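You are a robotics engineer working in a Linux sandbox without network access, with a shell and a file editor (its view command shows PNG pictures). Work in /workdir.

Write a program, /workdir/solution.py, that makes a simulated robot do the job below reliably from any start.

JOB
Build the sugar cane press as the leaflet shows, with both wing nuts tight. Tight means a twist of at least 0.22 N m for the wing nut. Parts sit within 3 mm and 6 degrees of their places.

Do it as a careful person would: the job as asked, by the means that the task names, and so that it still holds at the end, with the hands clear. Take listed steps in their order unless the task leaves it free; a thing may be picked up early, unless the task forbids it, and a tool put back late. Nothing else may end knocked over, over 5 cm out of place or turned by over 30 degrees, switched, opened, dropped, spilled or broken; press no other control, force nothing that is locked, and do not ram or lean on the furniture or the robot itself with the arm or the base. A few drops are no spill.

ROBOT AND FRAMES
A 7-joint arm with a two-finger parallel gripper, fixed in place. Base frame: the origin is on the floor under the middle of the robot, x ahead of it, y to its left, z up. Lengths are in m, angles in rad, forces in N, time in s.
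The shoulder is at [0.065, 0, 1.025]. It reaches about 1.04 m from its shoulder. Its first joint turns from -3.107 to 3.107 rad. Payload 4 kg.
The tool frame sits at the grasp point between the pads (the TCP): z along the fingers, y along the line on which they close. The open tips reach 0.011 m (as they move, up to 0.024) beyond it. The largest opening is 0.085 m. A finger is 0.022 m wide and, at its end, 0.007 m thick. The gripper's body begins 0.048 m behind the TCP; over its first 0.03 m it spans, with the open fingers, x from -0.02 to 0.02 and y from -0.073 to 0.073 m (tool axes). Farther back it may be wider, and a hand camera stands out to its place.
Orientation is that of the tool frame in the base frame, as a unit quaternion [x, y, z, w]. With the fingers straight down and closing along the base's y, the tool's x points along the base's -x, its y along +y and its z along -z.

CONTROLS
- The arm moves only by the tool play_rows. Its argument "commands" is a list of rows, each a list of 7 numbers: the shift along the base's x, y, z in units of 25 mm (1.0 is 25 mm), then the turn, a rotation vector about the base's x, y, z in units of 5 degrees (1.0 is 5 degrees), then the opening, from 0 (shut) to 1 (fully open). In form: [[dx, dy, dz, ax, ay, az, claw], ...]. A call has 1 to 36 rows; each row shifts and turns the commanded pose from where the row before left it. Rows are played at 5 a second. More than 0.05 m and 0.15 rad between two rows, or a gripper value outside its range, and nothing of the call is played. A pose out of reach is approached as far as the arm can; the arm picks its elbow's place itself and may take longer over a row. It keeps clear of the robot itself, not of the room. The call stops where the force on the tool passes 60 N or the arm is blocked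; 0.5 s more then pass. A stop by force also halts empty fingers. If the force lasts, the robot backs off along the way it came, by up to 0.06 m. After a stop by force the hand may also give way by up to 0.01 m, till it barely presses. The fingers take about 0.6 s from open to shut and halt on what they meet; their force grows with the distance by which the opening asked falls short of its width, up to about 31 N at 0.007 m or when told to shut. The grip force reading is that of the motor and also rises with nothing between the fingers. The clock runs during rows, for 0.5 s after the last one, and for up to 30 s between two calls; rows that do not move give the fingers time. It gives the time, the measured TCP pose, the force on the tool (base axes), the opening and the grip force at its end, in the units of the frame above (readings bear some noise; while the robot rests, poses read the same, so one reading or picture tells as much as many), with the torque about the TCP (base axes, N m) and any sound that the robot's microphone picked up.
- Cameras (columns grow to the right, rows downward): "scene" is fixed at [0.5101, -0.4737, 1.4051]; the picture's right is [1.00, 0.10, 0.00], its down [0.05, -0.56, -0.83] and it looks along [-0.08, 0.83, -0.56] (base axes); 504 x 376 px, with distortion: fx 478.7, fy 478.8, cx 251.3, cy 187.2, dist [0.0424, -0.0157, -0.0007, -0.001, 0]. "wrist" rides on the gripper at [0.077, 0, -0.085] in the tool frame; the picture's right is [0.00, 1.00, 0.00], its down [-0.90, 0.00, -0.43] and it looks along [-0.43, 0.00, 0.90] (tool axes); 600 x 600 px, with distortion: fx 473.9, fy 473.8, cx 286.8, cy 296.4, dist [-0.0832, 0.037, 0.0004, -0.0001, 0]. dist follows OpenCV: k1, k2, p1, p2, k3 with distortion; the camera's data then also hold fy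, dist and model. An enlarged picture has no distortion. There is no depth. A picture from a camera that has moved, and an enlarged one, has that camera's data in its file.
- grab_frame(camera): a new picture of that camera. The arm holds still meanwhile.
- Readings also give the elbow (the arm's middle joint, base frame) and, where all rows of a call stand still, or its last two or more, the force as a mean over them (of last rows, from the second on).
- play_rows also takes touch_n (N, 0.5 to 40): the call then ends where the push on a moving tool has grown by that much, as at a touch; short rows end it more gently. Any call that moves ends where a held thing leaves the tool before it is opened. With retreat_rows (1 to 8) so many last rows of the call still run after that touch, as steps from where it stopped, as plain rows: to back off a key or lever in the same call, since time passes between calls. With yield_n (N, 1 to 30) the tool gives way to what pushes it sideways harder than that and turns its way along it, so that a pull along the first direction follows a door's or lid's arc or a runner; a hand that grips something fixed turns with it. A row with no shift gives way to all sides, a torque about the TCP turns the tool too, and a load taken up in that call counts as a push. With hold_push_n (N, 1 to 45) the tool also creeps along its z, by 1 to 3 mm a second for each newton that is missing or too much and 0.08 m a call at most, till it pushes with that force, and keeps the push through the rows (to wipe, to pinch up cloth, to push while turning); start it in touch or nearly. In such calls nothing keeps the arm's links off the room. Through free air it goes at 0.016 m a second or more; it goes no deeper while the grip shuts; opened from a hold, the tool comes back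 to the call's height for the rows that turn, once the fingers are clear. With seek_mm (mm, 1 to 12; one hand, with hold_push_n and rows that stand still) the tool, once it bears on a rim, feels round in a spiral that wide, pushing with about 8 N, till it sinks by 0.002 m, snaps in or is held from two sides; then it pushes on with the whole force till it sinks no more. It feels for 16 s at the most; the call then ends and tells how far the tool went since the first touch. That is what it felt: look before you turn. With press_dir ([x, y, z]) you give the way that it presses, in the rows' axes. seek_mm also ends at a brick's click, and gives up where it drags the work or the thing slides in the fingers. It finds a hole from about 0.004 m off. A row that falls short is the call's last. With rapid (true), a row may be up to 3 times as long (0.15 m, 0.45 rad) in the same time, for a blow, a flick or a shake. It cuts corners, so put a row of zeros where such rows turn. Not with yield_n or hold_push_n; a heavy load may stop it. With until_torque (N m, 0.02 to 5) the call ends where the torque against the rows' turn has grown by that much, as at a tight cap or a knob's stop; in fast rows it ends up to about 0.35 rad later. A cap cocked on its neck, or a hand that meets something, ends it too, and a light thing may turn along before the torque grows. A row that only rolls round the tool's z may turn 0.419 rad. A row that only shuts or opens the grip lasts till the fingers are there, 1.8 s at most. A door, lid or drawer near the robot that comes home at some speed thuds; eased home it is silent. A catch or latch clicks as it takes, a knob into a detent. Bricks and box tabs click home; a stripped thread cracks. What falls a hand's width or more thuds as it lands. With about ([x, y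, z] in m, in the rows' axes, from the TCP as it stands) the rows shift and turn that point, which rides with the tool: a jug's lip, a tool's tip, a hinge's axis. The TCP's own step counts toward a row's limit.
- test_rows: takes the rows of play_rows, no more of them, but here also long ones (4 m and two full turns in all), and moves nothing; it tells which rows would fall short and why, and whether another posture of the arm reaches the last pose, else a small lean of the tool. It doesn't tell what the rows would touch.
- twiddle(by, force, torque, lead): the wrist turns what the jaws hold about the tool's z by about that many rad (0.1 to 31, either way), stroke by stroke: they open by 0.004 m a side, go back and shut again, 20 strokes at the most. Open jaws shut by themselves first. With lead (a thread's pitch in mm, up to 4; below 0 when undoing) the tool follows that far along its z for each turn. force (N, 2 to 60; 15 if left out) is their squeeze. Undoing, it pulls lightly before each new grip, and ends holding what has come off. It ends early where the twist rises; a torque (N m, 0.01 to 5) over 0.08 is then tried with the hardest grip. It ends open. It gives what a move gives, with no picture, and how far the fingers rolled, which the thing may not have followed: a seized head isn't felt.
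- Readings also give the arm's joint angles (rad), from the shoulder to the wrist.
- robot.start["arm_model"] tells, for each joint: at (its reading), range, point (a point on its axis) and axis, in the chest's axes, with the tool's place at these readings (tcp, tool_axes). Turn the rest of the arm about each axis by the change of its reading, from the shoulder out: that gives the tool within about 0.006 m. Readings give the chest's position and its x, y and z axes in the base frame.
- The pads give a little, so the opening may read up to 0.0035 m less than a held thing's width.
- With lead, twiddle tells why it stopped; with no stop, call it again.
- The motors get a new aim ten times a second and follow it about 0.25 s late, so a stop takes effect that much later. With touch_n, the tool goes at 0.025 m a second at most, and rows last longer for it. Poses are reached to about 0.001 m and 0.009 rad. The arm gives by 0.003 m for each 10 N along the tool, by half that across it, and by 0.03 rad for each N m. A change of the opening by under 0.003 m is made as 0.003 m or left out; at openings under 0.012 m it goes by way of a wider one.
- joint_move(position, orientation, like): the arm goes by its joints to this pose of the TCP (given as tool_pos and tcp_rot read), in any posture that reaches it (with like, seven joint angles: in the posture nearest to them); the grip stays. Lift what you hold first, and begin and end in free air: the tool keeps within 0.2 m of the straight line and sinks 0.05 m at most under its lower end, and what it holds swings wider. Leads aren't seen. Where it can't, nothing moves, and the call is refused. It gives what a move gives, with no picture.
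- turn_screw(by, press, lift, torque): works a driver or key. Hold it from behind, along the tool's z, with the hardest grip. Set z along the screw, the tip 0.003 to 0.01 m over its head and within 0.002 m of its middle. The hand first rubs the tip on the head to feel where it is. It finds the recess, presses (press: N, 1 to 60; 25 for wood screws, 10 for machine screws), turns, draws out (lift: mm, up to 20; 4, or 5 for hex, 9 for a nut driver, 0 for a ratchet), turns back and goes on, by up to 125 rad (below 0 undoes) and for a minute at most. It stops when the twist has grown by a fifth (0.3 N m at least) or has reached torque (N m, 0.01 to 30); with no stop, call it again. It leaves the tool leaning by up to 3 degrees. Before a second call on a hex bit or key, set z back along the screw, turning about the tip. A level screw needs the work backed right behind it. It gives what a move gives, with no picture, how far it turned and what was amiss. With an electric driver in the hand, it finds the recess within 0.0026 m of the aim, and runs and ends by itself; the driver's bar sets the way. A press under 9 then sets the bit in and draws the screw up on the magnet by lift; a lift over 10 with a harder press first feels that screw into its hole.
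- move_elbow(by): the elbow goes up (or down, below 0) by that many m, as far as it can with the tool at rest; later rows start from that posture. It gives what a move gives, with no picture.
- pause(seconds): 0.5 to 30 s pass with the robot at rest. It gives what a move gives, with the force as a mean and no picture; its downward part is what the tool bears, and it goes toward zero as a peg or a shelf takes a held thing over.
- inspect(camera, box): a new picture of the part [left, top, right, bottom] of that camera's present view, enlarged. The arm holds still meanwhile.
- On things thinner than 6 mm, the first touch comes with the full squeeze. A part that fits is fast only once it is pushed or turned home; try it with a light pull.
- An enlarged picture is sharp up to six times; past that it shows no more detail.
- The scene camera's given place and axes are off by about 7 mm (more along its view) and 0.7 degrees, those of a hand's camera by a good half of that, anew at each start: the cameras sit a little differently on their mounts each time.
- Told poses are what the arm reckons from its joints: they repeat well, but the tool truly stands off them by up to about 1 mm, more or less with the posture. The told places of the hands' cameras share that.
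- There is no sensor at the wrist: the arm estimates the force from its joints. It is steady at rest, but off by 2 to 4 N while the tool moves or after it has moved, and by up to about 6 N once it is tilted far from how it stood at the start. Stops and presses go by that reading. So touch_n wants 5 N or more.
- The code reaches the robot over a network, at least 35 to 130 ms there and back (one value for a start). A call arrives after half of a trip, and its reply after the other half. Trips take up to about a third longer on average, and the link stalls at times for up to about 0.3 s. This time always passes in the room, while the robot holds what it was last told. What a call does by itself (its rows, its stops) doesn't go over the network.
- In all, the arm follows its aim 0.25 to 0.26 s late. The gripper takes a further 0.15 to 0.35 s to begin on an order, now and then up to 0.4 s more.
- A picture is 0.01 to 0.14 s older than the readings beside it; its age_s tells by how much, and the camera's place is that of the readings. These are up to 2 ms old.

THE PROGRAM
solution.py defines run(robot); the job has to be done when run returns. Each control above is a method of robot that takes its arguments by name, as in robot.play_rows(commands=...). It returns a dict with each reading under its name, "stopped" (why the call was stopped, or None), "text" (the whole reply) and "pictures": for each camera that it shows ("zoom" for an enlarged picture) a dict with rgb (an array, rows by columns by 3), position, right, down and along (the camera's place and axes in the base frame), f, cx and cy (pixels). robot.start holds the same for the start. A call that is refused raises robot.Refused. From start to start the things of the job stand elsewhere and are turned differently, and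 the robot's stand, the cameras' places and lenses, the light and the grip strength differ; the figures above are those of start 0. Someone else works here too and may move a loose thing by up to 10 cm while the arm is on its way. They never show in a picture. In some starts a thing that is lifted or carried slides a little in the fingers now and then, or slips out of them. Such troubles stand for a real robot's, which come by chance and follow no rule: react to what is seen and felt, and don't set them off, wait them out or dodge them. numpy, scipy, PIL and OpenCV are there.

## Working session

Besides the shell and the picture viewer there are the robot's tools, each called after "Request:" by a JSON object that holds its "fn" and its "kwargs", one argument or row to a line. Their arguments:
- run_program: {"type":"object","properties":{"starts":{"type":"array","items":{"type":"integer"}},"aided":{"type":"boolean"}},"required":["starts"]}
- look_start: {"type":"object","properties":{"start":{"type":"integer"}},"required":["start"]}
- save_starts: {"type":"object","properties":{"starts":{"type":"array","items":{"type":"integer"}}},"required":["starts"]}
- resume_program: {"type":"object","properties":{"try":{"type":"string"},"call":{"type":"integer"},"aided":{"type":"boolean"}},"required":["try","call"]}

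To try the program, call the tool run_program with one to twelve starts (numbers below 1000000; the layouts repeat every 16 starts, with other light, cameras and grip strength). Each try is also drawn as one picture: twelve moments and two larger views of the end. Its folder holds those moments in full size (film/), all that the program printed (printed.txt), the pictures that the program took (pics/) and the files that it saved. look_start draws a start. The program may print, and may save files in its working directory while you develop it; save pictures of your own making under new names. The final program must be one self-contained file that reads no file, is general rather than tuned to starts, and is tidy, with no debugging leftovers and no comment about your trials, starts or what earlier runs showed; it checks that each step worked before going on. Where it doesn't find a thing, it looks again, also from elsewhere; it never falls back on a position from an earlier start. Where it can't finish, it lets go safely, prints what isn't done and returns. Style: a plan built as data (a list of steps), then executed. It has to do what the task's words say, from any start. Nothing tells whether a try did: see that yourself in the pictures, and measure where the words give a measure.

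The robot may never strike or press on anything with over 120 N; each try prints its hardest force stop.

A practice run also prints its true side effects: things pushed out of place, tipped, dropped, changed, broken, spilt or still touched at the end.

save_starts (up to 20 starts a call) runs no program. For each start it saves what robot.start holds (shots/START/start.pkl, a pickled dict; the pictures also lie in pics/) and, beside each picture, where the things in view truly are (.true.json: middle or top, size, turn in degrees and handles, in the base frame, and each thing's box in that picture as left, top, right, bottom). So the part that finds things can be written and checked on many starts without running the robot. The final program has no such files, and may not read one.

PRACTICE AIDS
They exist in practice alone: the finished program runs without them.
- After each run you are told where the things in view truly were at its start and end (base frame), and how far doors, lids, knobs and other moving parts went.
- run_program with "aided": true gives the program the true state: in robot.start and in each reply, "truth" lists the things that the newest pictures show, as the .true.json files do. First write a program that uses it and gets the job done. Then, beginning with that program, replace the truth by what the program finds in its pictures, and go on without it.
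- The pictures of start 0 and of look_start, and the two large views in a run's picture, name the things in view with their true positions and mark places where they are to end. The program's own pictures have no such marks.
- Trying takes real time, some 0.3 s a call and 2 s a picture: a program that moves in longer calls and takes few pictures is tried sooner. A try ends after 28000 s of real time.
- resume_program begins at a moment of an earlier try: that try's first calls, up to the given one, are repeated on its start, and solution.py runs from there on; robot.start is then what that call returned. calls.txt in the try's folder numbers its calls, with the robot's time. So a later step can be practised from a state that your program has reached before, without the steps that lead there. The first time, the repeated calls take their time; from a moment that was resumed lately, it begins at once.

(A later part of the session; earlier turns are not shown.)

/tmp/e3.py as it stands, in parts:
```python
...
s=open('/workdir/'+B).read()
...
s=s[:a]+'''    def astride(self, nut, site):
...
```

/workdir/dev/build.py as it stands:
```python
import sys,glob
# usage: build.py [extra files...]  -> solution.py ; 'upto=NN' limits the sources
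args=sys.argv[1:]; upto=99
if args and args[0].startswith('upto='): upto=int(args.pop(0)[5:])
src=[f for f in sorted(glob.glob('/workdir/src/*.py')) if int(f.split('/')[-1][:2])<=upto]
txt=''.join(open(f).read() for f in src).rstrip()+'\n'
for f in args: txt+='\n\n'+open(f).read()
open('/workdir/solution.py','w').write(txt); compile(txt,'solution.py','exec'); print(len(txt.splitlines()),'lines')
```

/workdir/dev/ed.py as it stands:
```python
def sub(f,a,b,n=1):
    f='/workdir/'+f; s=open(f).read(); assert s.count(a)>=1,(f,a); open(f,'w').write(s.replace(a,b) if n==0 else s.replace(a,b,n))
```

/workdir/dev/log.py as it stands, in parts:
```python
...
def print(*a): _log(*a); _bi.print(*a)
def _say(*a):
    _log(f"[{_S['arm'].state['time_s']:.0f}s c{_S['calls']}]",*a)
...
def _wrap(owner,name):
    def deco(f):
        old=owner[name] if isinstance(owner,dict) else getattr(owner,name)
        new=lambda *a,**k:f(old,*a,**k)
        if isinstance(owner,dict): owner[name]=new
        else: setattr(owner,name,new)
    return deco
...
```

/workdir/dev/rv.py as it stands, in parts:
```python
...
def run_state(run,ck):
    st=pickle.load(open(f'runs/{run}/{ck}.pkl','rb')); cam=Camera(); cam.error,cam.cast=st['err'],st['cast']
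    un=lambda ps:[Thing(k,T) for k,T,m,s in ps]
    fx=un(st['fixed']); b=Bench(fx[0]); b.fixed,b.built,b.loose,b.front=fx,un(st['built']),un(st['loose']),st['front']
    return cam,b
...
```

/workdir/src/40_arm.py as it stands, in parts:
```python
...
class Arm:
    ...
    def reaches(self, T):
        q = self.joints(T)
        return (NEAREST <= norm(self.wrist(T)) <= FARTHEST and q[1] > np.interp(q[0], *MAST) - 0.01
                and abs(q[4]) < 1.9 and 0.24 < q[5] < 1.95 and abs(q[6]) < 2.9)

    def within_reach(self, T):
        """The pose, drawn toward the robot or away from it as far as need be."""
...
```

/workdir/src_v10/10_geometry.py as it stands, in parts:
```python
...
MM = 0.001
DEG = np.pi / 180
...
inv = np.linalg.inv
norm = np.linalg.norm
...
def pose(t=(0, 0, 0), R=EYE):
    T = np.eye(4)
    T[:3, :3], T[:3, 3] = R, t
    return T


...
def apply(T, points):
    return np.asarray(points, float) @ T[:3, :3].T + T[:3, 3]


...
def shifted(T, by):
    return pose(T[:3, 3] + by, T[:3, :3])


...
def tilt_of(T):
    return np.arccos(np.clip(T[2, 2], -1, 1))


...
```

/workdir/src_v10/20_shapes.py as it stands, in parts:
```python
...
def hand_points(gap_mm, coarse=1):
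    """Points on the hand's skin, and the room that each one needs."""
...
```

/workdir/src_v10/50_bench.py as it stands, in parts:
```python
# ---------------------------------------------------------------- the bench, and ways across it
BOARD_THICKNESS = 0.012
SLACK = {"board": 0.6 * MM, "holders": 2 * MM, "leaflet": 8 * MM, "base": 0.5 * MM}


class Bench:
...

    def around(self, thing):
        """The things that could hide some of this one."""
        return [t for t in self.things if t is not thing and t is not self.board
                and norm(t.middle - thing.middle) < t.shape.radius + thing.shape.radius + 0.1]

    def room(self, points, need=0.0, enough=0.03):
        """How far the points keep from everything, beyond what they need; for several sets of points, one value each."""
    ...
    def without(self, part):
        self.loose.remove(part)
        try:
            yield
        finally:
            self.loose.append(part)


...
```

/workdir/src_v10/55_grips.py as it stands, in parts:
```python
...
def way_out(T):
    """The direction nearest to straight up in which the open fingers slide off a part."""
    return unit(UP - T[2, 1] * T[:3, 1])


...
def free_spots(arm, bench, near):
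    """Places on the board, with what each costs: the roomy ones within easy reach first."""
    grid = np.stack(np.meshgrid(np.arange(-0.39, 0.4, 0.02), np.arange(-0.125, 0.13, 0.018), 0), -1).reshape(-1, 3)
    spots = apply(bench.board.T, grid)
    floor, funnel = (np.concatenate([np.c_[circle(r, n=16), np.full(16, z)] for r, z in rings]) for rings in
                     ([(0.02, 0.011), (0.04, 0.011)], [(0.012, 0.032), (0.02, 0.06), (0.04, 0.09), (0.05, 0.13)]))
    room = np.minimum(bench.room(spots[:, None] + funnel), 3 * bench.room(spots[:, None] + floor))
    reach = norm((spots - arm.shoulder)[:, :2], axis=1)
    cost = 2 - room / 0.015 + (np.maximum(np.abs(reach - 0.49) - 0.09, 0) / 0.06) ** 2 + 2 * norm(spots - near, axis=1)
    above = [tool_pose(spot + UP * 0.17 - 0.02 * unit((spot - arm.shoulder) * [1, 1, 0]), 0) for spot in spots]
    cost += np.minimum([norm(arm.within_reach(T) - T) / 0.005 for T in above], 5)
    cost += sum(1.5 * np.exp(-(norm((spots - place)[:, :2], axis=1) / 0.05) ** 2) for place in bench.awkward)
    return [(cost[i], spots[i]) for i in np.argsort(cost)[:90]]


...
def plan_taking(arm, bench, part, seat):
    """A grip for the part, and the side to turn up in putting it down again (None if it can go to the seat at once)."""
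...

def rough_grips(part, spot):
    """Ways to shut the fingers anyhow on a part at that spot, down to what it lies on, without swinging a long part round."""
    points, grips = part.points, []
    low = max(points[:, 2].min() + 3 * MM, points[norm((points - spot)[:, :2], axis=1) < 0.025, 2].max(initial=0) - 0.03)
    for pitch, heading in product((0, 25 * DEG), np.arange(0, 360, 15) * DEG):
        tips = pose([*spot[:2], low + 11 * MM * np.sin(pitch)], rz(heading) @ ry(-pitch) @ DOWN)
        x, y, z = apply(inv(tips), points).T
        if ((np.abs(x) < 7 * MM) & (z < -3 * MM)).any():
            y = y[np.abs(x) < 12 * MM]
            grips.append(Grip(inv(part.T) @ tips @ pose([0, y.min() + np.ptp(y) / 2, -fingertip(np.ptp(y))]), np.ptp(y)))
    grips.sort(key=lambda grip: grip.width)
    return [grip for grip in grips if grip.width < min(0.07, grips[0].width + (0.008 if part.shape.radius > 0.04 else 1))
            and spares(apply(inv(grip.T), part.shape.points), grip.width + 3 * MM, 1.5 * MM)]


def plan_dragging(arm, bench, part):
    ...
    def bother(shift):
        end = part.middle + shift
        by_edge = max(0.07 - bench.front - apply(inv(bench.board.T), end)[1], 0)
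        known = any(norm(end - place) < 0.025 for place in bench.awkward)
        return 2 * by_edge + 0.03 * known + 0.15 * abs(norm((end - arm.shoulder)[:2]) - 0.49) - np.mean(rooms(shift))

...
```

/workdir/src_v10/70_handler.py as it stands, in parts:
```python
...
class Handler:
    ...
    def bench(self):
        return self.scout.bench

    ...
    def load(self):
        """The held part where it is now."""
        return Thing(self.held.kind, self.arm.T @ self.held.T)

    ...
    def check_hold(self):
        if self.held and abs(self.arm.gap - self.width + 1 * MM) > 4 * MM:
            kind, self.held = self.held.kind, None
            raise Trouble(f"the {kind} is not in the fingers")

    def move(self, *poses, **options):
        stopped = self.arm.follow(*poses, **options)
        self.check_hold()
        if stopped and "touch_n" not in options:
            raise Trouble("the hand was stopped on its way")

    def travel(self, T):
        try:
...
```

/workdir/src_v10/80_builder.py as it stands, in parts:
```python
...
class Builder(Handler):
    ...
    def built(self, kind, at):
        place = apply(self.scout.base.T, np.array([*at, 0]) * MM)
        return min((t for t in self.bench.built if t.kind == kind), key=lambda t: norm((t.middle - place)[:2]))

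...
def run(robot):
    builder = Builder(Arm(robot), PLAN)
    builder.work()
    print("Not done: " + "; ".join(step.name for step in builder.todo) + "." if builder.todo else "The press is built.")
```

```bash
cd /workdir; cat > dev/e80.py <<'EOF'
exec(open('/workdir/dev/ed.py').read())
sub('src/50_bench.py','''BOARD_THICKNESS = 0.012
''','''BOARD_THICKNESS = 0.012
OFF_THE_EDGE = 0.115  # how far from the table's edge small parts are best handled
''')
sub('src/50_bench.py','''    def around(self, thing):
''','''    def from_edge(self, points):
        """How far the points lie from the table's front edge."""
        return apply(inv(self.board.T), points)[..., 1] + self.front

    def around(self, thing):
''')
sub('src/55_grips.py','''        by_edge = max(0.07 - bench.front - apply(inv(bench.board.T), end)[1], 0)
''','''        by_edge = max(0.07 - bench.from_edge(end), 0)
''')
sub('src/55_grips.py','''    cost += sum(1.5 * np.exp(''','''    cost += (np.maximum(OFF_THE_EDGE + 0.015 - bench.from_edge(spots), 0) / 0.04) ** 2
    cost += sum(1.5 * np.exp(''')
sub('src/55_grips.py','''def rough_grips(part, spot):
''','''def way_inward(arm, bench, load):
    """For a small part just taken near the table's edge: poses that bring it in low over the board; else none."""
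    T, body, out = arm.T, load.points[::3], way_out(arm.T)
    points, need = hand_points(round(arm.gap / MM))
    points, need = np.r_[apply(T, points[::2]), body], np.r_[need[::2], np.zeros(len(body))]
    rises = max(bench.top - body[:, 2].min(), 0) + np.arange(0.005, 0.045, 0.011)
    gains = np.arange(OFF_THE_EDGE - bench.from_edge(load.middle), 0.018, -0.015) if load.shape.radius < 0.08 else ()
    ways = [(rise + 0.2 * gain * abs(slant) - gain, out * rise / out[2], bench.board.T[:3, :3] @ [slant * gain, gain, 0])
            for rise, gain, slant in product(rises, gains, (0, 0.45, -0.45, 1, -1))]
    for _, lift, shift in sorted(ways, key=lambda way: way[0]):
        shares = np.linspace(0, 1, int(norm(shift) / 0.008) + 2)[1:]
        passed = points + lift + np.r_[shares[:, None] * shift, [shift + out * 0.02, shift + out * 0.036]][:, None]
        passed[..., 2] = np.maximum(passed[..., 2], bench.top + 0.011 + need)
        wanted = np.minimum(0.008, 0.3 * norm(shift) * np.r_[shares, 1, 1])
        if arm.reaches(shifted(T, lift + shift + out * 0.015)) and (bench.room(passed, need, 0.01) >= wanted).all():
            return [shifted(T, lift), shifted(T, lift + shift)]
    return []


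def rough_grips(part, spot):
''')
sub('src/70_handler.py','''        self.check_hold()
        self.move(arm.within_reach(shifted(arm.T, out * 0.012)), step=0.006)
''','''        self.check_hold()
        for T_low, step in zip(way_inward(arm, bench, self.load), (0.006, 0.012)):
            self.move(T_low, step=step)
        self.move(arm.within_reach(shifted(arm.T, out * 0.012)), step=0.006)
''')
EOF
python3 dev/e80.py; grep -n "lever" src/70_handler.py; cat dev/rv.py; cat dev/ev.sh; cat dev/sel.sh; ls runs/078_start101 | head -80 | tr '\n' ' '
```

```text
112:        lever = norm((part.middle - apply(T, UP * fingertip(grip.width)))[:2])
113:        if lever > 0.025:
114:            self.move(*column(arm, arm.T, arm.T[2, 3] + 1.6 * lever), step=0.01)
exec(open('/workdir/dev/env.py').read())
def run_state(run,ck):
    st=pickle.load(open(f'runs/{run}/{ck}.pkl','rb')); cam=Camera(); cam.error,cam.cast=st['err'],st['cast']
    un=lambda ps:[Thing(k,T) for k,T,m,s in ps]
    fx=un(st['fixed']); b=Bench(fx[0]); b.fixed,b.built,b.loose,b.front=fx,un(st['built']),un(st['loose']),st['front']
    return cam,b
@lru_cache(None)
def _pics(run): return [(fn,json.load(open(fn))) for fn in sorted(glob.glob(f'runs/{run}/pics/*_zoom.json'))]
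def run_view(run,cam,call):
    vs=pickle.load(open(f'runs/{run}/views.pkl','rb')); c,f,centre,told,T,gap=max((v for v in vs if v[0]<=call),key=lambda v:v[0])
    fns=[fn for fn,j in _pics(run) if norm(np.array(j['position'])-told[:3,3])<1e-3 and abs(j['f']-f)<1 and abs(j['cx']-centre[0])<1 and abs(j['cy']-centre[1])<1 and norm(np.array(j['along'])-told[:3,2])<0.01]
    fn=min(fns,key=lambda fn:abs(int(fn.split('/')[-1].split('_')[0])-c))
    rgb=cv2.imread(fn.replace('.json','.png'))[...,::-1].copy()
    return View(dict(rgb=rgb,f=f,cx=centre[0],cy=centre[1],position=told[:3,3],right=told[:3,0],down=told[:3,1],along=told[:3,2]),cam,Thing('hand',T,hand_shape(round(gap/MM))))
#!/bin/bash
# usage: ev.sh RUN  -> notable events
for d in /workdir/runs/$1_start*; do echo "--- $d"; grep -E "trouble|LOST|BUG|SHORT|NOT ARR|REFIND|SEEK|stop: [a-zA-Z]|DRAG|ROOM|out of reach|sound|heard" $d/log.txt | grep -vE "torque grew|held thing left the tool.* gap (2|3)[0-9]|refused to joint_move|it sank and" | cut -c1-${2:-150}; done
#!/bin/bash
awk -v a=$2 -v b=$3 '{ if (match($0,/^\[[0-9]+s/)) t=substr($0,2,RLENGTH-2)+0; if (t>=a && t<=b) print }' /workdir/runs/$1/log.txt | cut -c1-${4:-170}
calls.txt ck1003.pkl ck1037.pkl ck1067.pkl ck1171.pkl ck122.pkl ck156.pkl ck211.pkl ck245.pkl ck31.pkl ck413.pkl ck444.pkl ck475.pkl ck524.pkl ck581.pkl ck664.pkl ck718.pkl ck838.pkl ck917.pkl ck94.pkl film film.png log.txt pics printed.txt rc1113.pkl rc263.pkl rc735.pkl solution.py v0008_scan.jpg v0015_scan.jpg v0047_scan.jpg v0055_scan.jpg v0059_scan.jpg v0070_study.jpg v0078_study.jpg v0086_study.jpg v0094_study.jpg v0101_study.jpg v0103_reach_round.jpg v0109_load.jpg v0111_load.jpg v0112_track_base.jpg v0114_load.jpg v0115_track_base.jpg v0122_placed.jpg v0134_study.jpg v0136_reach_round.jpg v0142_load.jpg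 v0145_load.jpg v0146_track_base.jpg v0148_load.jpg v0149_track_base.jpg v0156_placed.jpg v0163_study.jpg v0167_reach_round.jpg v0173_load.jpg v0176_load.jpg v0189_study.jpg v0191_reach_round.jpg v0197_load.jpg v0200_load.jpg v0201_track_base.jpg v0203_load.jpg v0204_track_base.jpg v0211_placed.jpg v0220_scan.jpg v0224_study.jpg v0226_reach_round.jpg v0232_load.jpg v0235_load.jpg v0236_track_base.jpg v0238_load.jpg v0239_track_base.jpg v0245_placed.jpg v0252_scan.jpg v0256_study.jpg v0258_reach_round.jpg v0269_notplaced.jpg v0276_scan.jpg 
```

```bash
cd /workdir; cat dev/env.py; cat > dev/w1.py <<'EOF'
exec(open('/workdir/dev/rv.py').read())
import time
np.set_printoptions(precision=0,suppress=True)
class FA(Arm):
    T=None; gap=0; q=np.array([0.5,0.5,0,1.5,0,1.1,0.])
    def __init__(s,sh): s.shoulder=sh
from multiprocessing import Pool
def job(run):
    out=[]
    cks=sorted(int(f.split('ck')[-1][:-4]) for f in glob.glob(f'runs/{run}/ck*.pkl'))
    cam,b=run_state(run,f'ck{cks[1]}'); st=pickle.load(open(f'runs/{run}/ck{cks[1]}.pkl','rb')); arm=FA(st['arm']['shoulder'])
    for part in list(b.loose):
        if b.from_edge(part.middle)<0.097 and part.shape.radius<0.08:
            seat=b.built[0].T@pose([0,0.0155,0.017])
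            plan=plan_taking(arm,b,part,seat)
            if not plan: out.append(f'{run} {part.kind} no plan'); continue
            g,up=plan; arm.T=part.T@g.T; arm.gap=g.width
            with b.without(part):
                t=time.time(); w=way_inward(arm,b,part); t=time.time()-t
            R=b.board.T[:3,:3]
            out.append(f"{run[-8:]} {part.kind:6s} at {apply(inv(b.board.T),part.middle)*1000} t{tilt_of(part.T)/DEG:.0f} edge {b.from_edge(part.middle)*1000:.0f} -> {[( (T-arm.T)[:3,3]@R*1000).round().tolist() for T in w[1:]]} {t:.1f}s")
    return out
runs=[r.split('/')[1] for r in sorted(glob.glob('runs/07[78]_*'))][:18]
with Pool(6) as p:
    for o in p.imap(job,runs): print('\n'.join(o))
EOF
python3 dev/build.py; nproc; time python3 dev/w1.py
```

```text
import glob as _g
for _f in sorted(_g.glob('/workdir/src/*.py'))+['/workdir/dev/tools.py']: exec(compile(open(_f).read(),_f,'exec'))
2158 lines
2
_start85 roller at [-344. -125.   64.] t6 edge 74 -> [[0.0, 41.0, 5.0]] 0.0s
_start85 gear   at [ 166. -123.    6.] t1 edge 76 -> [[39.0, 39.0, 5.0]] 0.1s
_start85 gear   at [  84. -177.    4.] t25 edge 22 -> [[-37.0, 59.0, 50.0]] 1.5s
_start85 nut    at [ 368. -113.    9.] t85 edge 86 -> [[0.0, 29.0, 5.0]] 0.0s
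_start86 bush   at [-273. -154.   10.] t1 edge 45 -> [[0.0, 70.0, 5.0]] 0.0s
_start86 gear   at [ 221. -177.    4.] t26 edge 22 -> [[41.0, 93.0, 17.0]] 0.0s
_start86 bush   at [-219. -163.   10.] t0 edge 36 -> [[-35.0, 79.0, 16.0]] 0.2s
_start87 bush   at [-340. -137.   10.] t1 edge 64 -> [[0.0, 51.0, 5.0]] 0.0s
_start87 bush   at [-267. -180.    1.] t67 edge 21 -> [[-0.0, 49.0, 17.0]] 0.8s
_start87 nut    at [ 307. -167.    9.] t88 edge 34 -> [[-37.0, 81.0, 5.0]] 0.0s
_start87 nut    at [  31. -179.   -2.] t80 edge 22 -> [[-2.0, 47.0, 50.0]] 1.7s
_start90 bush   at [-381. -169.   12.] t13 edge 30 -> [[-41.0, 41.0, 5.0]] 0.9s
_start90 roller at [-319. -135.   64.] t0 edge 64 -> [[0.0, 51.0, 5.0]] 0.0s
_start90 gear   at [ 163. -174.    5.] t30 edge 25 -> [[87.0, 89.0, 17.0]] 0.2s
_start90 roller at [-246. -117.   64.] t0 edge 82 -> [[-15.0, 33.0, 5.0]] 0.0s
_start90 nut    at [ -23. -182.   -3.] t136 edge 17 -> [[2.0, 23.0, 17.0]] 1.3s
_start91 roller at [-527. -157.    9.] t89 edge 48 -> [[30.0, 63.0, 17.0]] 0.0s
_start91 roller at [-273. -160.   64.] t0 edge 45 -> [[-31.0, 70.0, 5.0]] 0.1s
_start91 nut    at [ 153. -154.    9.] t89 edge 51 -> [[29.0, 64.0, 5.0]] 0.0s
_start91 nut    at [ 380. -124.    9.] t90 edge 81 -> [[-0.0, 34.0, 5.0]] 0.0s
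_start93 bush   at [-395. -136.   10.] t1 edge 65 -> [[0.0, 50.0, 5.0]] 0.0s
_start93 bush   at [-148. -162.   10.] t1 edge 39 -> [[-34.0, 76.0, 38.0]] 0.9s
_start93 nut    at [ 285. -181.   -3.] t94 edge 20 -> [[41.0, 94.0, 17.0]] 0.0s
_start94 gear   at [ 207. -117.    6.] t1 edge 84 -> [[0.0, 31.0, 5.0]] 0.0s
_start94 nut    at [ 280. -128.    8.] t90 edge 73 -> [[0.0, 42.0, 5.0]] 0.0s
_start94 roller at [-187. -155.   68.] t1 edge 46 -> [[-0.0, 69.0, 27.0]] 0.2s
_start94 bush   at [-335. -107.   10.] t1 edge 94 -> [[0.0, 21.0, 5.0]] 0.0s
_start94 bush   at [-280. -154.   10.] t1 edge 47 -> [[31.0, 68.0, 16.0]] 0.1s
_start95 bush   at [-333. -148.   10.] t1 edge 49 -> [[-36.0, 36.0, 5.0]] 0.5s
_start95 bush   at [ -88. -180.    1.] t68 edge 17 -> [[0.0, 98.0, 50.0]] 0.3s
_start95 nut    at [ 163. -131.    8.] t90 edge 66 -> [[-0.0, 49.0, 5.0]] 0.0s
_start96 bush   at [-261. -180.    1.] t68 edge 19 -> [[0.0, 96.0, 17.0]] 0.0s
_start96 nut    at [ 279. -153.    8.] t93 edge 46 -> [[-30.0, 68.0, 16.0]] 0.1s
_start96 gear   at [ 204. -156.    6.] t0 edge 43 -> [[-0.0, 72.0, 27.0]] 0.3s
_start96 bush   at [   4. -166.   10.] t2 edge 33 -> [[1.0, 22.0, 27.0]] 1.4s
_start96 bush   at [-195. -169.   10.] t2 edge 30 -> [[-85.0, 85.0, 16.0]] 0.3s
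_start97 bush   at [-365. -180.    1.] t68 edge 21 -> [[42.0, 94.0, 17.0]] 0.0s
_start97 nut    at [ 391. -114.    9.] t88 edge 87 -> [[0.0, 28.0, 5.0]] 0.0s
_start97 nut    at [ 309. -181.   -1.] t1 edge 20 -> [[-0.0, 95.0, 17.0]] 0.0s
_start97 roller at [-205. -138.   64.] t0 edge 63 -> [[0.0, 52.0, 38.0]] 0.3s
_start98 bush   at [-386. -111.   10.] t0 edge 90 -> [[0.0, 25.0, 5.0]] 0.0s
_start98 bush   at [-337. -141.   10.] t1 edge 60 -> [[25.0, 25.0, 16.0]] 0.7s
_start98 roller at [-264. -179.   52.] t0 edge 22 -> [[0.0, 93.0, 17.0]] 0.0s
_start98 gear   at [  65. -173.    5.] t30 edge 28 -> [[-18.0, 55.0, 50.0]] 1.4s
_start98 gear   at [ 374. -115.    9.] t7 edge 86 -> [[-0.0, 29.0, 5.0]] 0.0s
_start98 gear   at [ 274. -152.    6.] t0 edge 49 -> [[0.0, 66.0, 5.0]] 0.0s
_start99 bush   at [-404. -130.   10.] t1 edge 69 -> [[0.0, 46.0, 5.0]] 0.0s
_start99 gear   at [ 214. -155.    6.] t0 edge 44 -> [[0.0, 71.0, 5.0]] 0.0s
_start99 nut    at [ 306. -166.    9.] t89 edge 33 -> [[-0.0, 81.0, 27.0]] 0.2s
start101 roller at [-345. -124.   64.] t0 edge 77 -> [[0.0, 38.0, 5.0]] 0.0s
start101 gear   at [  84. -177.    4.] t25 edge 24 -> [[-36.0, 57.0, 50.0]] 1.8s
start101 gear   at [ 165. -122.    6.] t0 edge 79 -> [[0.0, 36.0, 5.0]] 0.0s
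start101 nut    at [ 369. -111.    9.] t89 edge 90 -> [[-0.0, 25.0, 5.0]] 0.0s
start102 bush   at [-273. -154.   10.] t1 edge 47 -> [[-68.0, 68.0, 5.0]] 0.1s
start102 gear   at [ 221. -176.    4.] t26 edge 25 -> [[40.0, 90.0, 17.0]] 0.0s
start102 bush   at [-219. -163.   10.] t3 edge 38 -> [[-35.0, 79.0, 27.0]] 0.4s
start102 nut    at [-245. -162.   17.] t125 edge 39 -> [[-3.0, 70.0, 27.0]] 0.2s
start103 bush   at [-340. -135.   10.] t1 edge 64 -> [[0.0, 51.0, 5.0]] 0.0s
start103 bush   at [-268. -180.    1.] t67 edge 19 -> [[0.0, 51.0, 17.0]] 0.8s
start103 nut    at [  30. -178.   -2.] t81 edge 21 -> [[-0.0, 19.0, 17.0]] 1.1s
start103 nut    at [ 308. -167.    9.] t88 edge 32 -> [[-83.0, 83.0, 5.0]] 0.0s
start104 bush   at [-368. -164.   10.] t1 edge 37 -> [[0.0, 78.0, 5.0]] 0.0s
start104 bush   at [-475. -106.   -2.] t180 edge 95 -> [[0.0, 20.0, 17.0]] 0.0s
start104 gear   at [ 277. -136.    6.] t0 edge 65 -> [[0.0, 50.0, 5.0]] 0.0s
start104 nut    at [ 195. -156.    9.] t86 edge 45 -> [[0.0, 70.0, 5.0]] 0.0s
start104 roller at [-229. -178.   52.] t0 edge 23 -> [[-41.0, 92.0, 17.0]] 0.0s
start105 bush   at [-368. -164.   10.] t1 edge 37 -> [[0.0, 78.0, 5.0]] 0.0s
start105 roller at [-219. -162.   64.] t1 edge 39 -> [[-76.0, 76.0, 5.0]] 0.1s
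start105 nut    at [ 245. -148.    8.] t93 edge 53 -> [[0.0, 62.0, 5.0]] 0.0s
start105 nut    at [ 396. -106.    8.] t90 edge 95 -> [[0.0, 20.0, 5.0]] 0.0s
start106 bush   at [-381. -169.   12.] t14 edge 30 -> [[-40.0, 40.0, 5.0]] 0.8s
start106 roller at [-319. -134.   64.] t0 edge 65 -> [[0.0, 50.0, 5.0]] 0.0s
start106 gear   at [ 163. -173.    5.] t30 edge 26 -> [[87.0, 88.0, 17.0]] 0.1s
start106 roller at [-246. -116.   64.] t0 edge 83 -> [[-0.0, 32.0, 5.0]] 0.0s
start106 nut    at [ -24. -182.   -3.] t136 edge 17 -> [[2.0, 23.0, 17.0]] 0.4s
real	1m33.875s
user	3m1.515s
sys	0m2.844s
```

```bash
cd /workdir; python3 - <<'EOF'
exec(open('/workdir/dev/ed.py').read())
sub('src/70_handler.py','''        for T_low, step in zip(way_inward(arm, bench, self.load), (0.006, 0.012)):
            self.move(T_low, step=step)
''','''        for low, step in zip(way_inward(arm, bench, self.load), (0.006, 0.012)):
            self.move(low, step=step)
''')
EOF
cat >> dev/log.py <<'EOF'
@_wrap(globals(),'way_inward')
def _(old,arm,bench,load):
    r=old(arm,bench,load); e=bench.from_edge(load.middle)
    if e<0.097 and load.shape.radius<0.08: _say(f'   INWARD {load.kind} edge {e*1000:.0f}',r and (r[1]-arm.T)[:3,3]@bench.board.T[:3,:3]*1000)
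    return r
EOF
cp -r src src_v11; python3 dev/build.py dev/log.py
```

```text
2328 lines
```

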